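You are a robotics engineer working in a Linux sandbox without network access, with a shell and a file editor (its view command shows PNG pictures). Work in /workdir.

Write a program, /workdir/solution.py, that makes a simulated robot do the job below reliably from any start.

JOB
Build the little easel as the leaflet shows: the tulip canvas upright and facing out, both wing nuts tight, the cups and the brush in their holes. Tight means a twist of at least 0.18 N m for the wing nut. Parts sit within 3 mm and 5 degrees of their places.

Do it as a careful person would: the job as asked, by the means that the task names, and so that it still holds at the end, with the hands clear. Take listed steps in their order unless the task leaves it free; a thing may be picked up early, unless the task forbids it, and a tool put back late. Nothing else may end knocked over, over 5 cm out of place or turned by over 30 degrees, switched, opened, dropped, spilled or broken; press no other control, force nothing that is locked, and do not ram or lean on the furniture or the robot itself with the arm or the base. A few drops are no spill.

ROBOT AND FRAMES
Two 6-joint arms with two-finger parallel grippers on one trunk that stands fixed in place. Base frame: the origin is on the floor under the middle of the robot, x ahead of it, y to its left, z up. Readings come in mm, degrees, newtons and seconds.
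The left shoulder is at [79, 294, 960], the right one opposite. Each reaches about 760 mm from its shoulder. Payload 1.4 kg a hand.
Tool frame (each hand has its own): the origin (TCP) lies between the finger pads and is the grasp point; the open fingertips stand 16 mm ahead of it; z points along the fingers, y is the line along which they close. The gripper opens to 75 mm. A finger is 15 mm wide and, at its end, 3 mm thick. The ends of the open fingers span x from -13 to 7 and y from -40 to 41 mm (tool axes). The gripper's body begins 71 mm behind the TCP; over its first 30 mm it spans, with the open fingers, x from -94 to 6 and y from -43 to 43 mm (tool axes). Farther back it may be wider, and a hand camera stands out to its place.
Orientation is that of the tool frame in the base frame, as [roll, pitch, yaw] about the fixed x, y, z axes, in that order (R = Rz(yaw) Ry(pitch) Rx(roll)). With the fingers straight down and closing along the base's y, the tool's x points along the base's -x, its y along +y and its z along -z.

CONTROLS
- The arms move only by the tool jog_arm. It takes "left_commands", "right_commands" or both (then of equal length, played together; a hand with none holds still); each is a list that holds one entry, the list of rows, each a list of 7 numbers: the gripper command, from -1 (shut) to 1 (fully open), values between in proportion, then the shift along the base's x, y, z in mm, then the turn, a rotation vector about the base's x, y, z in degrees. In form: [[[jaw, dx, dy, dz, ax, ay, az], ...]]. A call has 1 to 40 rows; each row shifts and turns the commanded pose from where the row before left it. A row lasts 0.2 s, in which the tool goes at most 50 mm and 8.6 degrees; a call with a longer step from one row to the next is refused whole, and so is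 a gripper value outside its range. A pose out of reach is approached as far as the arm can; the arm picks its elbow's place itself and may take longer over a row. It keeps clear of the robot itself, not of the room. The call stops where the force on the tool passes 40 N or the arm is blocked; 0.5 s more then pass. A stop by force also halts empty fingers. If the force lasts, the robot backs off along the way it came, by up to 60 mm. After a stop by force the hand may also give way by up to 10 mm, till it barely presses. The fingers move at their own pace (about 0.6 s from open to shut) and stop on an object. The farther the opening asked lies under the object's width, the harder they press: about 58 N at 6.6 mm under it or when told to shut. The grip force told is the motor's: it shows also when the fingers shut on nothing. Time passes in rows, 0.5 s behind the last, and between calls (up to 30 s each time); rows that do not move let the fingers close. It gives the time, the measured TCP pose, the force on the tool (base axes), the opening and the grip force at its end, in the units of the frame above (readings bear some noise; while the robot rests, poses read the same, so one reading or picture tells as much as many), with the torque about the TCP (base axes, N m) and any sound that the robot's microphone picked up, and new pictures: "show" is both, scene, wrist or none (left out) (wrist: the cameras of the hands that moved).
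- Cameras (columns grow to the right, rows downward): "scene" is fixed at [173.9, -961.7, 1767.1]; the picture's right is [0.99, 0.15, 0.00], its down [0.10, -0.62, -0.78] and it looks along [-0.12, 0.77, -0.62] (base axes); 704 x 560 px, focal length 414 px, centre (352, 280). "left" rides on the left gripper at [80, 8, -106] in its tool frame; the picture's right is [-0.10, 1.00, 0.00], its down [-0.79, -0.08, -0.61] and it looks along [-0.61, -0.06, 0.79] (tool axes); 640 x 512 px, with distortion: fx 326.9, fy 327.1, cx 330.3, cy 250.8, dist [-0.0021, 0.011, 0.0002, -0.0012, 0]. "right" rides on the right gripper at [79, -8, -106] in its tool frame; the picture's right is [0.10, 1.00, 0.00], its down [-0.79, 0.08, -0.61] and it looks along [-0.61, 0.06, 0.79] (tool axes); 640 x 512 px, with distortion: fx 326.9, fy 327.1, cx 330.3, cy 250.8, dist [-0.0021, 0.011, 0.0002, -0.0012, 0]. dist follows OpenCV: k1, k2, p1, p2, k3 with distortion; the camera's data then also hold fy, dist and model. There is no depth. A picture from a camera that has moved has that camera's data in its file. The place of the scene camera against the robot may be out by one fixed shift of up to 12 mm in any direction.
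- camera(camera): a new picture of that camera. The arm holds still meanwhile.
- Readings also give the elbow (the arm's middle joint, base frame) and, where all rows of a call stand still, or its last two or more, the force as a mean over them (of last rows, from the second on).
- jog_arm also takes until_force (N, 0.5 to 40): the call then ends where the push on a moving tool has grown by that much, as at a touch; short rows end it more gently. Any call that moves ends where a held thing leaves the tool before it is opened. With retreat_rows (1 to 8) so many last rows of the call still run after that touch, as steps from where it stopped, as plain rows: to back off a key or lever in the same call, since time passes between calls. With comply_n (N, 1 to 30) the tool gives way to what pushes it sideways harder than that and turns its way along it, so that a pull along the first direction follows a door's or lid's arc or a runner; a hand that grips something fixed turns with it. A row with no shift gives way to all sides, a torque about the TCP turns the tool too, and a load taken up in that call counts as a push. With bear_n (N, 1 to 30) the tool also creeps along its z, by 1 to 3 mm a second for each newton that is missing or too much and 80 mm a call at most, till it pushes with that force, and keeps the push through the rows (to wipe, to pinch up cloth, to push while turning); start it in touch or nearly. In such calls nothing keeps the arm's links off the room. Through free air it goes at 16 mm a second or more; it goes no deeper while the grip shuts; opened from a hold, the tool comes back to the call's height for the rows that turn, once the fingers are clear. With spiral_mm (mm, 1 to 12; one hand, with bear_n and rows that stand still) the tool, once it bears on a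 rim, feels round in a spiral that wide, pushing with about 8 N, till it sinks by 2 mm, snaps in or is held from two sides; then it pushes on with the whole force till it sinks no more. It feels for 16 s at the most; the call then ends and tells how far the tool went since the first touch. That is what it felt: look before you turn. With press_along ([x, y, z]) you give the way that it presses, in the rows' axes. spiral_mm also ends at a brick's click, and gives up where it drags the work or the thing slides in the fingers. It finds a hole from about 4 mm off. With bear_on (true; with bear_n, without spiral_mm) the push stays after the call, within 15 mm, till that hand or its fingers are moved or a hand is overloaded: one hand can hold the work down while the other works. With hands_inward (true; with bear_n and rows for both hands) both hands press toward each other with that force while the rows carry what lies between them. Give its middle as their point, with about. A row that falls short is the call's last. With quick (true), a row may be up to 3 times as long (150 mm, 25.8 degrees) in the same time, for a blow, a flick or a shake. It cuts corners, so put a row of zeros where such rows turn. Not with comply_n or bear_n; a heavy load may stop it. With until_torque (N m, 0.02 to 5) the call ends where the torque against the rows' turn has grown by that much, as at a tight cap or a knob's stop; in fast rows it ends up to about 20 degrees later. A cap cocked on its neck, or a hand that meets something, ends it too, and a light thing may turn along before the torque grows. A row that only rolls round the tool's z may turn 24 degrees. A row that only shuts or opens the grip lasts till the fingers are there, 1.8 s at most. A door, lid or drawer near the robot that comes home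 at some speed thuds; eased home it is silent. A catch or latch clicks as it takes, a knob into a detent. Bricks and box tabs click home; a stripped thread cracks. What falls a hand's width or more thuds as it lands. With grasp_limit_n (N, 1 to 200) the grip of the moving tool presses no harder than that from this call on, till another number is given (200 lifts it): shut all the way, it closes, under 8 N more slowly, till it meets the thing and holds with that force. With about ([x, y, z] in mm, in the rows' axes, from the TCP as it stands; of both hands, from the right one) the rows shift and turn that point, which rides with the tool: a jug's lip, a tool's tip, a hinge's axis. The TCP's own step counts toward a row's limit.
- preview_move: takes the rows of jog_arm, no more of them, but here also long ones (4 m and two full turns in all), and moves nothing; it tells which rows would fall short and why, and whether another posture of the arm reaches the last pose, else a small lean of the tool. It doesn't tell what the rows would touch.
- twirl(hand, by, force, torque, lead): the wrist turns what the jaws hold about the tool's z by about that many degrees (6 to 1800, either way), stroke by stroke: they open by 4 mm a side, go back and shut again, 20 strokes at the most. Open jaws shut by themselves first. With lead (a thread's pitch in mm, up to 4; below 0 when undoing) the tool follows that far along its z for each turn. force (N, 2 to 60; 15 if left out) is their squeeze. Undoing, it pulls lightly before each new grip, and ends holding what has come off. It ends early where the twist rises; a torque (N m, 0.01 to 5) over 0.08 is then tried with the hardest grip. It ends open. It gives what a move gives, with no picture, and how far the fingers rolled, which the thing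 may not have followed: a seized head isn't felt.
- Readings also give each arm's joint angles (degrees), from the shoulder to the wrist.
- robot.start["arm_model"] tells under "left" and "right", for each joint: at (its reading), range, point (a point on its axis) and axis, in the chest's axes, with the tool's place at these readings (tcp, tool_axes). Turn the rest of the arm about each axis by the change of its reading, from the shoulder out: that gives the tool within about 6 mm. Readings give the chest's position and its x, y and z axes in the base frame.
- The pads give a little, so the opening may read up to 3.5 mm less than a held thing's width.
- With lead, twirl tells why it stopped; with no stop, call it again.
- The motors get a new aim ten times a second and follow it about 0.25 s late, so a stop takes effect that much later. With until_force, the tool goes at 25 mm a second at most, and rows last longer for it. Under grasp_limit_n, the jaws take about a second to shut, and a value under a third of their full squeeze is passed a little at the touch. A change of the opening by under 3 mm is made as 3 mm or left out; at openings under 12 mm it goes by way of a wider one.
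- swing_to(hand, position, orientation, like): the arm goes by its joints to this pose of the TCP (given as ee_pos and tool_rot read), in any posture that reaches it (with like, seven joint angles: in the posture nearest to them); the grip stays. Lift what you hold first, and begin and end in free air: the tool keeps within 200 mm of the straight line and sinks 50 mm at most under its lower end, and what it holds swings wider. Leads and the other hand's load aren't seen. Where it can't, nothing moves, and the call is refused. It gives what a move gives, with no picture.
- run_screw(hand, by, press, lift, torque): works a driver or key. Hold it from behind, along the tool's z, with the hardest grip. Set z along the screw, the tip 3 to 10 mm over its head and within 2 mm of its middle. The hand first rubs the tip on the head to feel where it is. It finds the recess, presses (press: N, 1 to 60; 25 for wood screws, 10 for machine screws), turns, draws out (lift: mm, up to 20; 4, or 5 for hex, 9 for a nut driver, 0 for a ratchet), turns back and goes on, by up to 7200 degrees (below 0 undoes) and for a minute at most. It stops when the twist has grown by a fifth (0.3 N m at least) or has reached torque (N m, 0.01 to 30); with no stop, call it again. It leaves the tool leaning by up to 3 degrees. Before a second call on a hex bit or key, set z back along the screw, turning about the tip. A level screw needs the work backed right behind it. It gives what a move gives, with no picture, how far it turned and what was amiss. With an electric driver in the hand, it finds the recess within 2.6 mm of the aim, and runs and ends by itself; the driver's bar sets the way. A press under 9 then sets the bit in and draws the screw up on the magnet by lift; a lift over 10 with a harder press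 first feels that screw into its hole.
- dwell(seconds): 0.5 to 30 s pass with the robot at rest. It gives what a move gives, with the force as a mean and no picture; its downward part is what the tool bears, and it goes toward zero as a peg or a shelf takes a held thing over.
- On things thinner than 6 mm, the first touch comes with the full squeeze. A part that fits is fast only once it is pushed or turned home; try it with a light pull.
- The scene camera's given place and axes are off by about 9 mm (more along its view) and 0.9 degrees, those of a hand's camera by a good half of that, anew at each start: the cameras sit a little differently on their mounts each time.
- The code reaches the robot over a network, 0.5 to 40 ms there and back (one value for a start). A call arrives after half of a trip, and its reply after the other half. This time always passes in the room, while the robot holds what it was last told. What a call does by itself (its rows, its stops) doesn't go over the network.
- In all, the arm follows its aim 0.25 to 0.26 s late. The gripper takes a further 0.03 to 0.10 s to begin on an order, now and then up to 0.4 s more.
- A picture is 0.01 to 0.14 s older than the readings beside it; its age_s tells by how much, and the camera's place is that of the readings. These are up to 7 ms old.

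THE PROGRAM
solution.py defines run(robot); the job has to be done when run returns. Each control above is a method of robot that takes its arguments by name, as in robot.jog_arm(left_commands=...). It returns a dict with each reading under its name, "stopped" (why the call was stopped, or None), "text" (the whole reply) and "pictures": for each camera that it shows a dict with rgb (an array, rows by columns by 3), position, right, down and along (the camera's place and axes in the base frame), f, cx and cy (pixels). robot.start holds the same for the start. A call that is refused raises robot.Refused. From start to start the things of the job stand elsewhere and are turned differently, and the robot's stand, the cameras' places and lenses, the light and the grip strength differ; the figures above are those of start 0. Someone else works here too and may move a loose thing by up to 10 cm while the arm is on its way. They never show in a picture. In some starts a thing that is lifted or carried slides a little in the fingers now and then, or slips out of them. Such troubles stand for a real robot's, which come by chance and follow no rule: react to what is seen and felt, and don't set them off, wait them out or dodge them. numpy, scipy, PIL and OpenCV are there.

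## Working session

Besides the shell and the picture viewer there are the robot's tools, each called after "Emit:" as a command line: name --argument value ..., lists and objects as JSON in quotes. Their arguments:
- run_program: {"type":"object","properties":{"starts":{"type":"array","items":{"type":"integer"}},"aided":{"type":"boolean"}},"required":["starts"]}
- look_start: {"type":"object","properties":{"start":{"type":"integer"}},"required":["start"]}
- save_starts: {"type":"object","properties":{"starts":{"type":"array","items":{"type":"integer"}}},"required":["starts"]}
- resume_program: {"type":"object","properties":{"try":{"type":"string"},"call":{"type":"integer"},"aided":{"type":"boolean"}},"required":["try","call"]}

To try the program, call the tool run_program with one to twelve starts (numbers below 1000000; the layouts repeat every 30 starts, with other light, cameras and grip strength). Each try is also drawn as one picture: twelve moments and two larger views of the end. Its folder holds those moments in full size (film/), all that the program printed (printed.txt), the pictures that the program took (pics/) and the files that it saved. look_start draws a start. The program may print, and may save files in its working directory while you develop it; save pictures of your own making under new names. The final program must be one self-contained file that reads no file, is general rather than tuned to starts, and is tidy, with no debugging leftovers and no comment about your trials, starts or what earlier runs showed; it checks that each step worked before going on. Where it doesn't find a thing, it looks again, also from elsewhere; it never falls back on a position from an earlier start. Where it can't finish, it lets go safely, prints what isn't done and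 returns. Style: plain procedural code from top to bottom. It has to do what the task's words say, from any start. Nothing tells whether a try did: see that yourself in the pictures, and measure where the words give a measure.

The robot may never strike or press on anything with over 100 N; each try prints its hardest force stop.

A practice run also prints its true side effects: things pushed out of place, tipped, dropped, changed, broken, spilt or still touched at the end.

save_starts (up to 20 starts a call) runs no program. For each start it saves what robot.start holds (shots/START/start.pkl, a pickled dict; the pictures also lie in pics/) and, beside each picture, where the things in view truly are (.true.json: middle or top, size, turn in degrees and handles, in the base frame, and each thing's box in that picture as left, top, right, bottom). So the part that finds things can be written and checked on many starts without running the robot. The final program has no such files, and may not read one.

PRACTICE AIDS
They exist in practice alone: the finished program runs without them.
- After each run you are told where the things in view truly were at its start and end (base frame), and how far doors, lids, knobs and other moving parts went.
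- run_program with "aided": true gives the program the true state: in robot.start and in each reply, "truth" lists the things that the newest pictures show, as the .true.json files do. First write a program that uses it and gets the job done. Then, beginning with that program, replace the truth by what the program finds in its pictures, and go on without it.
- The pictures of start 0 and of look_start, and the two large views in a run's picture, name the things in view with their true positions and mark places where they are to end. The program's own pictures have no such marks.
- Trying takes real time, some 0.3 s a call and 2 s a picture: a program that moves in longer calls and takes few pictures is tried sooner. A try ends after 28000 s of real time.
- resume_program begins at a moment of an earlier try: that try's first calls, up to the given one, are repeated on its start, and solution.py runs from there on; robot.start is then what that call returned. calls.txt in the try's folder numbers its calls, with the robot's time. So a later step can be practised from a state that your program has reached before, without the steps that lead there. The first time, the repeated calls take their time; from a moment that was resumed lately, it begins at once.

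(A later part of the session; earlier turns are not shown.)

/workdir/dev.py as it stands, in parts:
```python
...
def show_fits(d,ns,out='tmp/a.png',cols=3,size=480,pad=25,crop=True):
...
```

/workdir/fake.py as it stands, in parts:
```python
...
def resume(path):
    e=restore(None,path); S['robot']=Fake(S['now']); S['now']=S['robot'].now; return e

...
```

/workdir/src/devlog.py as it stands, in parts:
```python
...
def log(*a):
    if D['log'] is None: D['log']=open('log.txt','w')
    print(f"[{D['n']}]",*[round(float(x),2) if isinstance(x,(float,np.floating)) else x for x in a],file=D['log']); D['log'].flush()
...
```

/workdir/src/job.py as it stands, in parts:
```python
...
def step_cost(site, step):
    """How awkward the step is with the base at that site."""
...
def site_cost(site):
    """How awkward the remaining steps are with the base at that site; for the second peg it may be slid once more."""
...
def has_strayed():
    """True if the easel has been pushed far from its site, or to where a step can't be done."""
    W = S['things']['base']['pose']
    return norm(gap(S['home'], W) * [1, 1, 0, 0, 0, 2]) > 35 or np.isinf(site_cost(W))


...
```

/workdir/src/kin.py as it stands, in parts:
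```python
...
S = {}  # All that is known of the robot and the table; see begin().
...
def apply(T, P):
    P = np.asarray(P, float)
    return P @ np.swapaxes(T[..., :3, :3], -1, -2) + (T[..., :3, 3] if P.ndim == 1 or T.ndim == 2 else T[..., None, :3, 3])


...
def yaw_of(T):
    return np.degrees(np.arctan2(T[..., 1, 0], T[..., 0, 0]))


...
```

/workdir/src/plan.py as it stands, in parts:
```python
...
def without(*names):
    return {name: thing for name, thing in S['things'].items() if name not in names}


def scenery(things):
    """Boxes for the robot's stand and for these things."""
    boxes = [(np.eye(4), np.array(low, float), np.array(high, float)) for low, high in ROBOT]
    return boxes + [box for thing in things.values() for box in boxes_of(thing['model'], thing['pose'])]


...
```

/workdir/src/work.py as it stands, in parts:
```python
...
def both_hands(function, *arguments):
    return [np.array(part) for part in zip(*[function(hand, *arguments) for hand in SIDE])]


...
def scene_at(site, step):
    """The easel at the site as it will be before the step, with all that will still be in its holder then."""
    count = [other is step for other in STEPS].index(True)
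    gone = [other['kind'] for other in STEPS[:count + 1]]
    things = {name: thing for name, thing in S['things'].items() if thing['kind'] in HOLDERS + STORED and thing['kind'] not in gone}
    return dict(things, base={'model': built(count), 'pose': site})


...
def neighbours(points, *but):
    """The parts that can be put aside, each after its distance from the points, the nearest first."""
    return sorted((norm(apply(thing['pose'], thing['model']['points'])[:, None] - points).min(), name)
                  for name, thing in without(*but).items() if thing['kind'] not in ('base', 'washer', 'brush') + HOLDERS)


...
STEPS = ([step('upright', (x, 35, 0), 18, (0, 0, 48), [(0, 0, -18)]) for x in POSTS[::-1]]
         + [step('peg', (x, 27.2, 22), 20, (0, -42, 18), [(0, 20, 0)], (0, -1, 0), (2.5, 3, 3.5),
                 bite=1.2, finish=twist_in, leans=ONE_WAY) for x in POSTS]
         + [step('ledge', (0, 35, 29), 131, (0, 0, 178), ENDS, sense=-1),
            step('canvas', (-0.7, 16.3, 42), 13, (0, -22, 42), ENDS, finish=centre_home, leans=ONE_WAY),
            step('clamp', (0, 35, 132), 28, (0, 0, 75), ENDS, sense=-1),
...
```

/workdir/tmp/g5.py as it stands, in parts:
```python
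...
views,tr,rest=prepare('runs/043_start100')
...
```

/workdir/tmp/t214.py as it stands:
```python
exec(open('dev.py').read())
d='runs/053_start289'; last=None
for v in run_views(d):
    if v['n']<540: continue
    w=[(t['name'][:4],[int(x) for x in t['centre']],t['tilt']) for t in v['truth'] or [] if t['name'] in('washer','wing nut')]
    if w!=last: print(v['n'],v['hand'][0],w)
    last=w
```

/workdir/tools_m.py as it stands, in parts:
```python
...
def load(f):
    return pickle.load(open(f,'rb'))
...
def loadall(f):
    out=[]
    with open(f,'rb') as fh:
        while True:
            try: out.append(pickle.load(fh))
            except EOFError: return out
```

```bash
cd /workdir && export OMP_NUM_THREADS=1 && python tmp/t214.py | awk '$1<=760' | cut -c1-170 | head -24; awk -F'[][]' '$2>=537 && $2<=590' runs/053_start289/log.txt | grep -v "fit base\|fit mate" | cut -c1-170; sed -n 812,868p src/work.py
```

```text
543 r [('wash', [427, -14, 947], 1), ('wash', [427, 96, 939], 0), ('wing', [214, 128, 748], 0)]
549 r [('wash', [428, -15, 939], 0), ('wash', [427, 95, 939], 0), ('wing', [214, 128, 748], 0)]
552 l [('wash', [428, -15, 939], 0), ('wash', [427, 95, 939], 0), ('wing', [214, 128, 748], 0), ('wing', [453, 548, 748], 0)]
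564 l [('wash', [428, -15, 939], 0), ('wash', [427, 95, 939], 0), ('wing', [214, 128, 748], 0), ('wing', [427, 90, 980], 1)]
568 l [('wash', [428, -15, 939], 0), ('wash', [427, 95, 939], 0), ('wing', [214, 128, 748], 0), ('wing', [427, 92, 962], 0)]
574 l [('wash', [428, -16, 939], 0), ('wash', [427, 94, 939], 0), ('wing', [214, 128, 748], 0), ('wing', [429, 96, 957], 1)]
578 l [('wash', [428, -15, 939], 0), ('wash', [427, 94, 939], 0), ('wing', [214, 128, 748], 0), ('wing', [427, 96, 962], 1)]
584 l [('wash', [428, -14, 939], 1), ('wash', [425, 95, 939], 1), ('wing', [214, 128, 748], 0), ('wing', [426, 95, 954], 1)]
592 l [('wash', [428, -14, 939], 0), ('wash', [428, 95, 939], 0), ('wing', [214, 128, 748], 0), ('wing', [428, 95, 954], 0)]
598 l [('wash', [428, -15, 939], 0), ('wash', [427, 94, 939], 0), ('wing', [214, 128, 748], 0), ('wing', [428, 95, 954], 0)]
604 l [('wash', [428, -15, 939], 0), ('wash', [427, 94, 939], 0), ('wing', [214, 128, 748], 0), ('wing', [428, 95, 953], 0)]
625 l [('wash', [428, -15, 939], 0), ('wash', [428, 95, 939], 0), ('wing', [214, 128, 748], 0), ('wing', [428, 95, 952], 0)]
635 l [('wash', [428, -15, 939], 0), ('wash', [428, 94, 939], 0), ('wing', [214, 128, 748], 0), ('wing', [428, 95, 952], 0)]
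641 l [('wash', [428, -15, 939], 0), ('wash', [428, 94, 939], 0), ('wing', [214, 128, 748], 0), ('wing', [428, 94, 952], 0)]
646 l [('wash', [428, -15, 939], 0), ('wash', [428, 95, 939], 0), ('wing', [214, 128, 748], 0), ('wing', [428, 95, 951], 0)]
657 l [('wash', [428, -16, 939], 0), ('wash', [428, 94, 939], 0), ('wing', [214, 128, 748], 0), ('wing', [428, 95, 951], 0)]
663 l [('wash', [428, -15, 939], 0), ('wash', [428, 94, 939], 0), ('wing', [214, 128, 748], 0), ('wing', [428, 95, 951], 0)]
669 l [('wash', [428, -15, 939], 0), ('wash', [428, 94, 939], 0), ('wing', [214, 128, 748], 0), ('wing', [428, 95, 950], 0)]
687 l [('wash', [428, -15, 939], 0), ('wash', [427, 94, 939], 0), ('wing', [214, 128, 748], 0), ('wing', [428, 95, 950], 0)]
692 l [('wash', [428, -15, 939], 0), ('wash', [427, 94, 939], 0), ('wing', [214, 128, 748], 0), ('wing', [428, 95, 949], 0)]
703 l [('wash', [428, -16, 939], 0), ('wash', [427, 94, 939], 0), ('wing', [214, 128, 748], 0), ('wing', [428, 94, 949], 0)]
708 l [('wash', [428, -16, 939], 0), ('wash', [427, 94, 939], 0), ('wing', [214, 128, 748], 0), ('wing', [428, 95, 949], 0)]
713 l [('wash', [428, -16, 939], 0), ('wash', [428, 95, 939], 0), ('wing', [214, 128, 748], 0), ('wing', [428, 95, 948], 0)]
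719 l [('wash', [344, 104, 767], 180), ('wash', [428, 94, 939], 0), ('wing', [214, 128, 748], 0), ('wing', [428, 95, 948], 0)]
[537]   fit held washer 1 n 60 sup 0.95 [-0.15  0.05 -0.16  0.05 -0.12 -0.04]
[537]   fit washer 1 n 76 sup 0.76 [ 0.42  0.19 -0.53 -0.12  0.09 -0.01]
[537] line_up [-1.4   3.08 -0.33  0.01  0.01  0.17  0.24  0.06  0.14 -0.07 -0.12 -0.  ] [0.65 0.34 0.39 0.48 0.66 0.52]
[540]   settle 2 [ 0.78  0.04 -1.28]
[541] entered? 0 -4.33
[544]   fit held washer 1 n 52 sup 0.8 [-0.14  0.04 -0.35  0.02 -0.51 -0.01]
[544]   fit washer 1 n 70 sup 0.82 [ 0.72  0.42 -0.11 -0.16  0.36 -0.08]
[544] line_up [-0.62  3.53  0.16  0.1   0.16  0.16  0.09  0.09  0.29 -0.03 -0.41 -0.  ] [0.61 0.35 0.37 0.49 0.68 0.51]
[544] home? True [-0.09  1.    7.34] 1.0
[549]   fit placed washer 1 n 77 sup 0.75 [ -0.16  -0.28  -0.42  -0.03   0.29 180.  ]
[549] placed washer 1 right 0.79 77 0.75 [-0.16 -0.28 -0.42] 0.41
[549]   TRUTH washer [ 55.  35. 173.] yaw 83.0 tilt 0 [938.0, 940.0]
[549]   TRUTH washer [-55.  34. 173.] yaw 92.0 tilt 0 [938.0, 940.0]
[549] === FIT nut 1 left 2.04
[552]   fit nut 1 n 184 sup 0.81 [-3.65  1.2  -1.45 -0.02 -0.03  1.14]
[556]   settle 2 [-0.09 -0.61 -0.12]
[559]   settle 2 [-0.03 -0.78  1.81]
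[560] gripped nut 1 12.8 57.8 [0.78 1.05 2.13]
[561] lifted [-0.78 -0.57 -7.77 -0.29  0.33 -0.04]
[563] watch 25 [0.68 0.73] [ 395.52  -60.94 1047.19]
[565]   fit held nut 1 n 119 sup 0.77 [-2.01 -0.21 -1.13  0.   -0.03  0.04]
[565]   fit nut 1 n 91 sup 0.87 [-1.1  -1.87  1.16  0.01 -0.11  0.1 ]
[565] line_up [-2.07 -3.59 -0.43  0.14  0.04  0.09  0.71 -0.16  2.13  0.01 -0.03 -0.03] [0.38 0.54 0.34 0.47 0.73 0.45]
[565] leans [34.11 48.16 53.66 40.  ] [-0.07 -0.1   0.79  0.81] [3, 2, 0, 1]
[567]   settle 1 [ 0.26 -1.31 -1.53]
[569]   fit held nut 1 n 120 sup 0.74 [-2.12 -0.14 -1.02  0.15  0.02  0.22]
[569]   fit nut 1 n 96 sup 0.8 [-1.46 -1.67  1.43 -0.05 -0.12  0.09]
[569] line_up [-2.36 -4.82 -0.68  0.05  0.06 -0.14  0.72 -0.09  2.17 -0.03 -0.01 -0.24] [0.35 0.5  0.32 0.47 0.73 0.46]
[572]   settle 2 [ 0.04 -0.04  0.88]
[573] entered? 0 -1.22
[575]   fit held nut 1 n 115 sup 0.72 [-2.07 -0.11 -1.02  0.22  0.02  0.29]
[575]   fit nut 1 n 70 sup 0.89 [-2.12 -2.4   2.31 -0.1  -0.21  0.14]
[575] line_up [-1.47 -2.77 -0.02 -0.1  -0.19 -0.33  0.49 -0.05  2.27 -0.06 -0.04 -0.32] [0.37 0.48 0.33 0.47 0.73 0.46]
[575] caught? 8.57
[577]   settle 0 [-0.01  0.85 -0.75]
[579]   fit held nut 1 n 120 sup 0.78 [-2.15 -0.11 -0.95  0.2   0.05  0.28]
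[579]   fit nut 1 n 73 sup 0.88 [-1.8  -1.17  1.5  -0.08  0.08  0.08]
[579] line_up [-1.8  -1.96 -0.63 -0.01  0.   -0.14  0.68 -0.05  2.18 -0.04  0.08 -0.31] [0.37 0.49 0.33 0.48 0.72 0.46]
[582]   settle 2 [ 0.06 -0.19 -0.73]
[583] entered? 1 -3.45
[585]   fit held nut 1 n 119 sup 0.6 [-1.91 -0.24 -1.13 -0.03 -0.12 -0.08]
[585]   fit nut 1 n 73 sup 0.84 [ 0.3  -2.15  0.77  0.02 -0.57  0.16]
[585] line_up [-0.61 -3.35 -0.25  0.19  0.23 -0.38  1.14 -0.22  1.88 -0.03 -0.35  0.11] [0.37 0.48 0.33 0.49 0.74 0.48]
[585] caught? 5.6
[589] wrench [1.   3.94] [285   0]
        if height_of(step, goal) < 0.8:
            break
    drive(hand, [way_in(step, goal, min(height_of(step, goal), 0))] * 2, -out / 2, tip, (6, 2))
    log('eased', height_of(step, goal), off_by(hand, T, tip))
    return height_of(step, goal) < (6.5 if step['kind'] in ('cup', 'brush') else 3.3)


def centre_home(step, goal, hands):
    """Stands the canvas down in the middle of the groove, along which it can slide. True if it got there."""
    held, along = S['held'], S['things']['base']['pose'][:3, 0]
    hand, lead, floor = held['hand'], 0.0, 0.0
    for attempt in range(10):
        S['goal'][hand], T = tool(hand), frame(along * lead) @ way_in(step, goal, floor)
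        settle(hand, shift(z=4) @ T, held['pose'][:3, 3], 1.0, tries=2)
        drive(hand, shift(z=np.array([2, 0, -1, -1, -1])) @ T, -np.array([0, 0, 0, 1, 2])[:, None] * UP, held['pose'][:3, 3])
        line_up(step, hands)
        aside = off_by(hand, way_in(step, goal, 0), held['pose'][:3, 3]) @ along
        log('aside', aside, height_of(step, goal))
        if abs(aside) < 0.6 + 0.1 * attempt or height_of(step, goal) > 6.5:
            return height_of(step, goal) < 6.5
        lead, floor = lead - aside / 2, np.clip(height_of(step, goal) - 1.5, 0, 3)
    return False


def caught(step, goal, hands):
    """True if the nut is seen to have sunk far enough onto its stud for the thread to hold it."""
    line_up(step, hands)
    log('caught?', height_of(step, goal))
    return height_of(step, goal) < step['lead'] - 2.6


def drop_home(step, goal, hands):
    """Lowers the washer till the fingertips are just over the crossbar. True if it is seen to be on the stud."""
    held = S['held']
    S['goal'][held['hand']] = way_in(step, goal, height_of(step, goal))
    glide(held['hand'], way_in(step, goal, 4), 2)
    seen = line_up(step, hands)
    off = off_by(held['hand'], way_in(step, goal, 0), held['pose'][:3, 3])
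    log('home?', seen, off, (tool(held['hand']) @ held['pose'])[2, 2])
    if seen and norm(off[:2]) < 8 and 7.8 < off[2] < 9.5:
        raise Trouble('the ' + held['name'] + ' sits too deep in the fingers to be let go on the stud')
    return seen and norm(off[:2]) < 8 and off[2] < 9.5


def twist_in(step, goal, hands):
    """Twists the entered peg on, under a push that the loose base can bear. True if it is far enough in to stay."""
    held = S['held']
    hand, out, tip = held['hand'], S['things']['base']['pose'][:3, :3] @ step['out'], apply(held['pose'], step['tips'][0])
    for force in step['force']:
        k = ramp([(0, 0, force / 2), (2, 0, force)] + [(3, 8, force), (3, -8, force)] * 4 + [(3, 0, force)])
        drive(hand, turned(way_in(step, goal, max(height_of(step, goal) - 2, 0)), tip, k[:, :1] * out), -k[:, 1:] * out, tip)
        drive(hand, [way_in(step, goal, height_of(step, goal))] * 3)
        line_up(step, hands)
        depth = step['lead'] - height_of(step, goal)
        log('twisted', force, depth, off_by(hand, way_in(step, goal, 0), tip))
        if not 1.5 < depth < 6:
            break
```

```bash
cd /workdir && export OMP_NUM_THREADS=1 && awk -F'[][]' '$2>=690 && $2<=751' runs/053_start289/log.txt | grep -v "fit base\|fit mate" | cut -c1-150; cat > tmp/t215.py <<'E'
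exec(open('dev.py').read())
d='runs/053_start289'
for c in loadall(d+'/calls.pk'):
    if 703<=c['n']<=731:
        h=c['hand']; n=c['now']; print(c['n'],h,len(c['aims']),np.round(n[h+'_ee_pos'],1),np.round(n[h+'_tool_rot']),n[h+'_force'],n[h+'_ft_torque'],n[h+'_opening'],n['stopped'],[l for l in n.get('text','').split('\n') if 'sound' in l.lower() or 'hear' in l.lower()])
show_fits(d,[703,708,713,719,725,730],'tmp/a.png',3,520,25,False)
E
python tmp/t215.py | cut -c1-220
```

```text
[690] stroke 89.87 0.43 29.2 0.06
[692]   fit nut n 166 sup 0.68 [ 0.34  0.37 -0.64  0.04  0.06  0.5 ]
[694]   settle 1 [-0.24 -0.25  0.73]
[696] stroke 90.93 0.73 12.8 0.14
[698]   fit nut n 221 sup 0.64 [-0.2  -0.04 -0.16  0.12  0.1  -0.25]
[699]   settle 0 [0.32 0.86 0.76]
[701] stroke 90.47 0.58 29.2 0.07
[703]   fit nut n 164 sup 0.69 [ 0.35 -0.08 -0.53  0.    0.02  0.44]
[704]   settle 0 [-0.05  0.81  0.25]
[706] stroke 91.02 0.17 12.8 -0.0
[708]   fit nut n 207 sup 0.67 [-0.96  0.23  0.41  0.66  0.37  8.64]
[709]   settle 0 [0.77 0.19 0.8 ]
[711] stroke 96 0.43 28.9 0.06
[713]   fit nut n 176 sup 0.73 [  1.14   0.23  -1.03   0.47   0.05 171.69]
[715]   settle 1 [-0.01 -1.17 -2.17]
[717] stroke 84.93 -0.03 12.8 0.07
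[719]   fit nut n 220 sup 0.64 [-0.15 -0.03 -0.02  0.13  0.09 -0.08]
[721]   settle 1 [0.07 1.19 1.33]
[723] stroke 89.9 0.53 29.2 0.15
[725]   fit nut n 165 sup 0.71 [ 0.42 -0.04 -0.55 -0.16  0.02  1.04]
[726]   settle 0 [-0.62 -0.09  0.2 ]
[728] stroke 91.57 0.68 11.8 0.15
[730]   fit nut n 196 sup 0.72 [-0.12  0.88  0.23  0.17  0.12 20.23]
[731]   settle 0 [-0.45 -0.75  0.4 ]
[733] !! left stopped in row 3 (left hand): the torque grew by the amount asked; the commanded pose is now the measured one []
[734] anchored left None [ 0.  -0.1 -0.1  0.   0.   0. ]
[734] stroke 20.91 19.95 12.8 0.0
[739]   fit nut n 176 sup 0.75 [-0.57 -1.03 -0.2  -0.14  0.22  0.84]
[739] wrench [1.38 1.34] [9.79 9.79]
[742]   fit nut n 209 sup 0.73 [ 1.29 -1.13 -0.12 -0.1   0.09  0.02]
[744]   settle 1 [-0.59 -2.06 -2.28]
[746] tighten 3.0 29.2 0.43 0.26
[751]   fit nut n 213 sup 0.79 [-0.36 -1.71  0.84  0.    0.04  0.23]
[751] screwed 2226.73
[751]   TRUTH wing nut [-55.  35. 182.] yaw 37.0 tilt 0 [940.0, 956.0]
[751] === MOVE nut 2 left 11.68 -16 [496.   545.51]
704 left 3 [422.8  92.5 958.8] [-178.   30. -162.] [-2.8, 3.3, -1.4] [-0.03, 0.0, 0.0] 46.4 None []
705 left 3 [423.   92.2 959. ] [-177.   30. -161.] [0.3, 0.0, 0.9] [-0.05, 0.01, 0.01] 12.8 None []
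706 left 3 [424.4  98.6 960.3] [-178.   31.  108.] [-2.4, 0.3, -1.0] [-0.06, 0.0, 0.06] 12.8 None []
707 left 3 [424.7  92.1 959.8] [-178.   29. -162.] [-2.3, 3.2, -0.7] [-0.02, 0.02, -0.02] 45.8 None []
709 left 3 [422.9  91.9 959.7] [-177.   29. -156.] [-1.9, 2.5, -0.7] [-0.05, -0.03, -0.02] 45.8 None []
710 left 3 [422.7  92.7 959.7] [-178.   29. -156.] [-1.8, 0.6, -0.2] [0.02, -0.03, 0.02] 28.9 None []
711 left 3 [424.8  99.  960.7] [-178.   31.  108.] [-7.6, 2.3, 0.2] [-0.02, -0.08, 0.1] 28.9 None []
712 left 3 [422.3  91.3 959. ] [-177.   30. -162.] [-0.9, 1.7, 0.9] [-0.04, 0.03, -0.04] 46.0 None []
714 left 3 [423.2  91.2 955.4] [-178.   29. -167.] [-1.9, 1.3, -1.7] [-0.01, -0.06, 0.04] 46.0 None []
715 left 3 [422.9  91.3 955.9] [-178.   30. -168.] [3.4, -2.5, 0.1] [-0.05, -0.07, 0.03] 46.0 None []
716 left 3 [424.7  92.2 958.7] [-178.   30. -168.] [-0.3, 0.5, -0.8] [-0.04, -0.09, 0.01] 12.8 None ['heard: thud']
717 left 3 [424.2  97.6 960. ] [-178.   32.  108.] [-5.4, 1.5, -2.9] [-0.17, 0.01, 0.05] 12.8 None []
718 left 3 [424.   93.1 960.8] [-177.   30. -162.] [-1.2, 2.1, -0.5] [-0.03, 0.03, -0.05] 45.8 None []
720 left 3 [423.9  93.  961. ] [-177.   30. -162.] [2.5, -0.6, 0.6] [0.0, 0.04, -0.03] 45.8 None []
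721 left 3 [423.   93.4 959.3] [-178.   29. -162.] [-0.9, 1.1, 0.3] [0.01, 0.01, -0.04] 45.8 None []
722 left 3 [423.   92.9 959.2] [-178.   29. -162.] [-0.1, 0.1, -0.6] [-0.02, -0.02, -0.03] 29.2 None []
723 left 3 [423.8  99.1 960.4] [-178.   31.  108.] [-3.1, 0.4, 0.3] [-0.13, 0.04, 0.07] 29.2 None []
724 left 3 [422.   93.  958.1] [-178.   30. -163.] [-0.9, 1.9, 0.0] [-0.02, 0.03, -0.05] 46.2 None []
726 left 3 [422.8  92.  957.6] [-178.   29. -161.] [1.2, -0.1, 1.7] [-0.03, 0.05, -0.05] 46.2 None []
727 left 3 [422.7  92.2 957.2] [-178.   29. -161.] [0.1, 0.0, 1.3] [-0.05, 0.02, -0.03] 12.8 None []
728 left 3 [425.3  99.8 958.4] [-178.   31.  108.] [-3.0, 1.3, -1.0] [-0.01, -0.07, 0.12] 11.8 None []
729 left 3 [422.9  93.2 958.5] [-178.   29. -163.] [-1.4, 2.0, -0.8] [-0.02, -0.01, 0.0] 45.9 None []
731 left 3 [423.2  98.2 959.3] [-178.   31.  128.] [-0.8, -0.2, -1.1] [0.01, -0.04, 0.04] 45.9 None []
```

View /workdir/tmp/a.png

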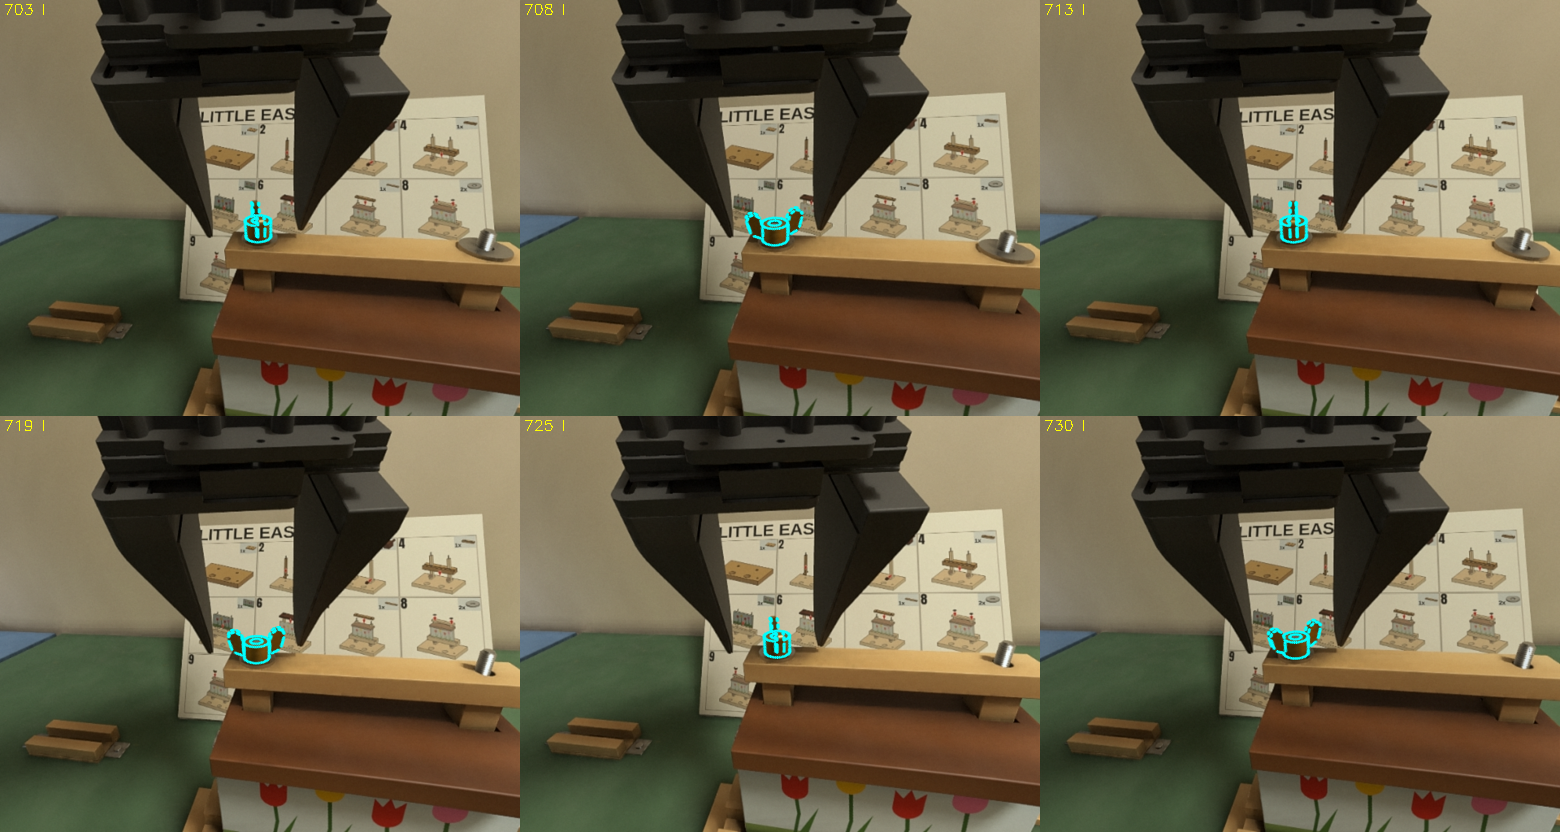

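```bash
cd /workdir && export OMP_NUM_THREADS=1 && cat src/parts.py; grep -n "NUT\b\|WASHER\|CROSSBAR\|UPRIGHT =" -A2 src/models.py | head -40; cat > tmp/t216.py <<'E'
import glob,pickle,re
def loadall(p):
    out=[]
    with open(p,'rb') as f:
        while f.peek(1): out.append(pickle.load(f))
    return out
for d in sorted(glob.glob('runs/04[6-9]_*')+glob.glob('runs/05[0-3]_*')):
    try: cs=loadall(d+'/calls.pk')
    except Exception: continue
    L=open(d+'/log.txt').read().split('\n')
    for c in cs:
        h=[l for l in c['now'].get('text','').split('\n') if 'heard' in l]
        if h:
            prev=[l for l in L if '===' in l and int(l[1:l.index(']')])<c['n']]
            tr=[l for l in L if 'TROUBLE' in l and 0<=int(l[1:l.index(']')])-c['n']<3]
            print(d[5:],c['n'],h,prev[-1][:32] if prev else '',tr[0][:50] if tr else '')
E
python tmp/t216.py | head -50
```

```text
LEAFLET = shape(8, outline([(-210, 0, 1), (210, 0, 1), (210, 167, 265), (-210, 167, 265)]),
                *[{'solids': [solid([(x, y, z) for x in (-210, 210) for z in (low, low + 33) for y in (0.63 * z + 1, 193)])]}
                  for low in range(0, 264, 33)])


def grips(spots, yaws, pitches, width, lying=np.eye(4), best=0, dip=0):
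    """Ways to hold a part: the tool's pose in the part's frame, the width held and a cost.

    A spot is (x, y, height of the lowest fingertip corner, cost); with a pitch over 0 the hand leans to its camera's side.
    Before they shut, the fingers go down by a further dip, where they may touch what the part lies on.
    """
    found = []
    for (x, y, z, cost), yaw, pitch in itertools.product(spots, yaws, pitches):
        p = np.radians(pitch)
        z = z + 6 * np.cos(p) + max(7 * np.sin(p), -3.5 * np.sin(p))
        pose = inv(lying) @ shift(x, y, z) @ rz(yaw) @ ry(-pitch) @ frame(R=DOWN) @ inv(PAD)
        found.append({'pose': pose, 'width': width, 'dip': dip, 'cost': cost + ((pitch - best) / 45) ** 2})
    return found


def spins(turn, step, about_point=(0, 0, 0)):
    return frame(about_point) @ turn(np.arange(0, 360, step)) @ inv(frame(about_point))


PAD = shift(-1.5, 0, 10)
PITCHES = (-32, -24, -16, -8, 0, 10, 20, 30, 38, 45, 51)
LYING = shift(z=7.8) @ ry(90)
ONLY = np.eye(4)[None]

# For each kind of part: its model, how it rests on the table, the turns that leave it the same, and the ways to hold it.
KINDS = {
    'base': dict(model=BASE, colour='wood', levels=(5, 24), weight=1.5, middle=(0, -50, -5), rest=shift(z=26), same=ONLY,
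                 grips=grips([(0, -50, -10, 0)], (90, -90), PITCHES[1:], 58.5, best=15)),
    'upright': dict(model=UPRIGHT, colour='wood', levels=(3, 12), weight=0.33, middle=(0, 0, 70), rest=LYING, same=spins(rz, 180),
                    grips=grips([(z, 0, 2.5, abs(z - 70) / 80) for z in (45, 70, 95)], (0, 180), PITCHES + (42, 48), 15.6, LYING)
                    + [grip for s in (-1, 1) for grip in grips([(3.9, 19 * s, 2.5, 2)], (90 * s,), (-40,) + PITCHES[:4], 7.4, LYING, -20)]),
    'peg': dict(model=PEG, colour='dark', levels=(4, 10), weight=0.03, middle=(0, -9, 0), rest=shift(z=7), same=spins(ry, 90),
                grips=grips([(0, -13, -4.8, 0)], (90, -90), PITCHES + (48,), 13.8)),
    'ledge': dict(model=LEDGE, colour='wood', levels=(3, 24), weight=1.3, middle=(0, -10, 12), rest=shift(), same=ONLY,
                  grips=grips([(x, -10.3, 9, abs(x) / 60) for x in (-78, -72, -35, 0, 35, 72, 78)], (0, 180), PITCHES + (48,), 50.8)),
    'canvas': dict(model=CANVAS, colour='paper', levels=(40, 75, 88), weight=0.6, middle=(0, 0, 45), rest=shift(), same=ONLY,
                   askew=(3, 6, 8, 10), grips=grips([(x, 0, 68, abs(x) / 40) for x in (-60, -45, -30, -20, -10, 0, 10, 20, 30, 45, 60)],
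                                                    (0, 180), PITCHES + (60, 70), 12)),
    'clamp': dict(model=CLAMP, colour='dark', levels=(2, 10), weight=0.62, middle=(0, -15, 6), rest=shift(), same=ONLY,
                  grips=grips([(x, -14.6, 2.5, abs(x) / 30) for x in (-25, -12, 0, 12, 25)], (0, 180), PITCHES, 56)),
    'crossbar': dict(model=CROSSBAR, colour='wood', levels=(2, 10), weight=0.25, middle=(0, 0, 6), rest=shift(), same=spins(rz, 180),
                     grips=grips([(x, 0, 2.5, abs(x) / 30) for x in (-25, -12, 0, 12, 25)], (0,), PITCHES, 22)),
    'washer': dict(model=WASHER, askew=(), colour='steel', levels=(1,), weight=0.04, force=20, middle=(0, 0, 1), rest=shift(),
                   same=spins(rz, 10), grips=grips([(0, 0, -3, 0)], (0,), (-16, -8, 0), 20, best=8, dip=1.5)
                   + grips([(1, 0, -4.5, 0)], (0,), (10, 20, 30, 38), 20, best=8, dip=1.5) + grips([(2, 0, 3, 4)], (0,), (5, 12, 20), 20, dip=5)),
    'nut': dict(model=NUT, askew=(8, 16, 25, 35, 45), colour='brass', levels=(4, 9), weight=0.15, middle=(0, 0, 7), rest=shift(),
                same=spins(rz, 180), grips=grips([(0, 0, 1.5, 0)], (0,), (-37,) + PITCHES[:6], 13.8, best=25)
                + grips([(1.2, 0, 1.5, 0)], (0,), PITCHES[6:], 13.8, best=25)),
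    'cup': dict(model=CUP, askew=(), colour='blue', levels=(5, 38), weight=0.15, force=12, middle=(0, 0, 20), rest=shift(), same=spins(rz, 15),
                grips=grips([(0, 0, 25, 0)], (0,), PITCHES, 33, best=15)),
    'brush': dict(model=BRUSH, askew=(), colour='red', levels=(4,), weight=0.06, middle=(0, 0, 65), rest=shift(z=4.8) @ ry(90),
                  same=spins(rz, 15), grips=grips([(0, 0, 55, 0)], (0,), PITCHES, 9.6, best=30)),
    'rack': dict(model=RACK, colour='wood', levels=(1, 7), rest=shift()),
    'stand': dict(model=joined((STAND, np.eye(4)), (CANVAS, shift(z=5))), sign=block(-50, 50, -21, -7, 0, 18), colour='wood',
                  levels=(3, 15), rest=shift()),
    'leaflet': dict(model=LEAFLET, colour='paper', levels=(0,), rest=shift()),
}
KINDS['tipped cup'] = dict(KINDS['cup'], askew=(8, 16, 25), levels=(10, 22), rest=shift(z=16.5) @ ry(90),
                           grips=grips([(26, 0, 7, 0)], (0, 180), PITCHES + (42, 48), 33, shift(z=16.5) @ ry(90)))
46:UPRIGHT = shape(2, block(-5.7, 5.7, -5.8, 5.8, -18, 0), block(-7.7, 7.7, -23.7, 23.7, 0.2, 7.6), block(-7.8, 7.8, -7.8, 7.8, 0.2, 159.9),
47-                rod((0, 0, 160), (0, 0, 183), 2.7, ()), ring((0, -7.85, 22), 3.7, (0, 1, 0)), ring((0, 7.85, 22), 3.7, (0, 1, 0)))
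48-PEG = shape(1.2, block(-6.8, 6.8, -21.9, 0, -6.8, 6.8), rod((0, 0, 0), (0, 20, 0), 2.8, (1,)))
--
53:CROSSBAR = shape(3, block(-71.9, 71.9, -10.9, 10.9, 0.5, 11.8), *[ring((x, 0, 11.8), 3.64) for x in POSTS])
54-WING = np.array([(7, 2), (13, 5), (15, 13), (14, 15.7), (11, 16.5), (8, 14), (7, 10)])
55:NUT = shape(1, rod((0, 0, 0), (0, 0, 9.5), 6.9), ring((0, 0, 9.5), 3.14),
56-            *[prism([(s * x, -1.75, z) for x, z in WING], (0, 3.5, 0)) for s in (-1, 1)])
57:WASHER = shape(1, rod((0, 0, 0), (0, 0, 2), 10), ring((0, 0, 2), 3.4))
58-CUP = shape(2, rod((0, 0, 0), (0, 0, 42), 16.5), ring((0, 0, 42), 14.5))
59-BRUSH = shape(2, rod((0, 0, 0), (0, 0, 82), 4.8), {'solids': rod((0, 0, 82), (0, 0, 130), 4.5)['solids']})
048_start220 212 ['heard: thud'] [200] === FIT upright 2 left 1.5 [213] TROUBLE the upright 2 slipped out of the fin
050_start250 420 ['heard: thud'] [411] === FIT peg 2 right 5.52 [421] TROUBLE the easel is not where it was 
053_start282 248 ['heard: thud'] [235] === MOVE peg 1 right 13.6  [249] TROUBLE the peg 1 slipped out of the fingers
053_start289 716 ['heard: thud'] [549] === FIT nut 1 left 2.04 
```

```bash
cd /workdir && export OMP_NUM_THREADS=1 && grep -n "===\|TROUBLE\|sites\|things\|slide plan\|slid\|moved\|pinch \|END" runs/053_start309/log.txt | cut -c1-330 | head -50
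```

```text
924:[44] things {'base': [504.0, -12.0, -90.0], 'leaflet': [699.0, 57.0, -93.0], 'ledge': [488.0, -322.0, 88.0], 'rack': [565.0, -181.0, -0.0], 'brush': [565.0, -181.0, -0.0], 'washer 1': [564.0, -236.0, -0.0], 'washer 2': [564.0, -281.0, -0.0], 'clamp': [503.0, 227.0, -84.0], 'upright 1': [277.0, 171.0, 86.0], 'upright 2': [404
926:[44] sites [415. -70.] -90: 47.5 [430. -40.] -90: 47.3 [415. -20.] -100: 46.6 [430.   0.] -95: 47.3 [392.  10.] -85: 47.7 [415. -50.] -70: 84.3 [430.  10.] -95: 49.0 [430. -50.] -90: 49.1 [392. -60.] -75: 50.8
927:[44] slide plan 12.26 [503.87 -11.95 457.42  -7.9  415.   -20.  ] ['cup 1', 'peg 2'] [('right', 31, np.float64(2.4))]
928:[44] === MOVE cup 1 left 5.78 0.0 [488.13 428.27]
935:[60] slide plan 9.26 [503.87 -11.95 457.42  -7.9  415.   -20.  ] ['peg 2'] [('right', 31, np.float64(2.4))]
936:[60] === MOVE peg 2 left 9.4 0.0 [355.11 504.22]
943:[76] slide plan 6.26 [503.87 -11.95 457.42  -7.9  415.   -20.  ] [] [('right', 31, np.float64(2.4))]
960:[101] slid [-1.65  2.34  7.96  0.4   0.03 -0.22]
974:[118] === MOVE upright 1 left 5.87 0.0 [383.09 383.17]
981:[134] === MOVE upright 2 left 5.86 0.0 [274.6  431.37]
988:[149] === MOVE clamp left 7.33 0.0 [443.57 547.32]
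995:[164] === FIT upright 2 left 1.48
1028:[191] === FIT upright 1 left 1.47
1062:[222] === FIT peg 2 left 5.06
1100:[254] pinch [3.32  inf]
1112:[271] easel moved [ 0.07  2.78 -0.22]
1117:[271] === MOVE peg 1 left inf 0.0 None
1118:[271] TROUBLE the peg 1 is out of reach 
1119:[272] === MOVE peg 1 left inf 0.0 None
1120:[272] TROUBLE the peg 1 is out of reach 
1121:[273] === MOVE peg 1 left inf 0.0 None
1122:[273] TROUBLE the peg 1 is out of reach 
1123:[274] === MOVE peg 1 left inf 0.0 None
1124:[274] TROUBLE the peg 1 is out of reach 
1125:[275] === MOVE peg 1 left inf 0.0 None
1126:[275] TROUBLE the peg 1 is out of reach 
1127:[276] === MOVE peg 1 left inf 0.0 None
1128:[276] TROUBLE the peg 1 is out of reach 
1129:[277] === MOVE peg 1 left inf 0.0 None
1130:[277] TROUBLE the peg 1 is out of reach 
1131:[278] === MOVE peg 1 left inf 0.0 None
1132:[278] TROUBLE the peg 1 is out of reach 
1133:[278] === MOVE peg 1 left inf 0.0 None
1134:[278] TROUBLE the peg 1 is out of reach 
1135:[278] === MOVE peg 1 left inf 0.0 None
1136:[278] TROUBLE the peg 1 is out of reach 
1137:[279] END 3 738.8 241.01
```

```bash
cd /workdir && export OMP_NUM_THREADS=1 && cat > tmp/t217.py <<'E'
import sys
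exec(open('/workdir/sim.py').read().split("if __name__")[0])
resume('runs/053_start309/state_271.pk')
print({n:np.round([*t['pose'][:2,3],yaw_of(t['pose'])]).tolist() for n,t in S['things'].items()}, S['done'],S['prepared'],S['unchecked'])
name='peg 1'; step=STEPS[S['done']]; W=S['things']['base']['pose']
things=without(name)
take=both_hands(pick_costs,'peg',S['things'][name]['pose'][None],scenery(things))[0]; print('take',take.min((1,2)))
for label,th in (('all',things),('site',scene_at(W,step))):
    print(label,'place',both_hands(place_costs,step,th)[0].min(1),'pinch',both_hands(pinch_costs,step,th,3)[0], both_hands(pinch_costs,step,th,2)[0])
print('site_cost',site_cost(W),step_cost(W,step),has_strayed())
for n in things:
    if n!='base': print(n,both_hands(place_costs,step,without(name,n))[0].min().round(1),end='; ')
print(neighbours([S['things'][name]['pose'][:3,3]] + [apply(S['site'], spot) for spot in ((0, -110, 0), (-170, 30, 0), (170, 30, 0))],name))
E
python tmp/t217.py
```

```text
{'leaflet': [699.0, 57.0, -93.0], 'ledge': [488.0, -322.0, 88.0], 'rack': [565.0, -181.0, -0.0], 'brush': [565.0, -181.0, -0.0], 'washer 1': [564.0, -236.0, -0.0], 'washer 2': [564.0, -281.0, -0.0], 'crossbar': [670.0, -326.0, 140.0], 'stand': [575.0, 260.0, -90.0], 'canvas': [575.0, 260.0, -90.0], 'cup 2': [358.0, -327.0, 150.0], 'peg 1': [336.0, 90.0, 174.0], 'nut 1': [313.0, -160.0, 106.0], 'nut 2': [624.0, 10.0, 62.0], 'cup 1': [488.0, 428.0, 18.0], 'base': [413.0, -15.0, -100.0], 'clamp': [444.0, 547.0, -26.0]} 3 4 None
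take [inf inf]
all place [4.98 4.99] pinch [ inf 4.74] [ inf 4.15]
site place [4.29 4.3 ] pinch [ inf 3.36] [ inf 3.36]
site_cost 36.02816499628955 4.2877828038392805 False
leaflet 5.0; ledge 5.0; rack 5.0; brush 5.0; washer 1 5.0; washer 2 5.0; crossbar 5.0; stand 5.0; canvas 5.0; cup 2 5.0; nut 1 4.3; nut 2 5.0; cup 1 5.0; clamp 5.0; [(np.float64(73.19088074422466), 'ledge'), (np.float64(96.82505652773345), 'nut 1'), (np.float64(104.35916873235136), 'canvas'), (np.float64(134.5775238396677), 'cup 2'), (np.float64(198.9349752759704), 'nut 2'), (np.float64(218.57751302445354), 'crossbar'), (np.float64(265.6612934435489), 'cup 1'), (np.float64(331.0185591261242), 'clamp')]
```

```bash
cd /workdir && export OMP_NUM_THREADS=1 && cat > tmp/t218.py <<'E'
import sys,glob,pickle,numpy as np
allx=[]
for d in sorted(glob.glob('runs/04[6-9]_start*')+glob.glob('runs/05[013]_start*')):
    xs=[]
    with open(d+'/views.pk','rb') as f:
        while f.peek(1):
            v=pickle.load(f); tr=v['truth'] or []; b=[t for t in tr if t['name']=='easel base']; c=[t for t in tr if t['name']=='tulip canvas' and abs(t['centre'][2]-853)<1.5]
            if not b or not c: continue
            a=np.radians(b[0]['yaw']); R=np.array([[np.cos(a),np.sin(a)],[-np.sin(a),np.cos(a)]])
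            off=R@(np.array(c[0]['centre'][:2])-b[0]['centre'][:2])
            if abs(off[1]-16)<5: xs.append(off[0])
    if len(xs)>20: allx.append((np.mean(xs[2:6]),np.mean(xs[-12:]))); 
a=np.array(allx); print(len(a),a.mean(0),a.std(0)); print(np.sort(a[:,1]).round(1).tolist()); print('last10',a[-9:].round(1).tolist())
E
python tmp/t218.py; grep -h "aside" runs/053_start28[29]/log.txt
```

```text
54 [-0.00584772  0.27929896] [1.33507472 3.35341119]
[-2.4, -2.0, -1.6, -1.6, -1.5, -1.4, -1.4, -1.3, -1.3, -1.2, -1.2, -1.1, -1.1, -1.0, -1.0, -1.0, -0.9, -0.8, -0.8, -0.7, -0.7, -0.6, -0.6, -0.6, -0.3, -0.3, -0.3, -0.3, 0.0, 0.0, 0.0, 0.0, 0.1, 0.2, 0.3, 0.3, 0.3, 0.4, 0.4, 0.4, 0.6, 0.6, 0.7, 0.7, 1.1, 1.2, 1.2, 1.3, 1.6, 1.9, 1.9, 2.3, 3.0, 23.3]
last10 [[-1.4, -2.4], [-1.3, -1.2], [-0.7, 0.3], [-2.0, -2.0], [0.3, 1.2], [0.3, -0.7], [-0.1, -1.1], [-1.0, 0.0], [0.0, 0.0]]
[367] aside -0.17 1.81
[404] aside -0.41 2.22
```

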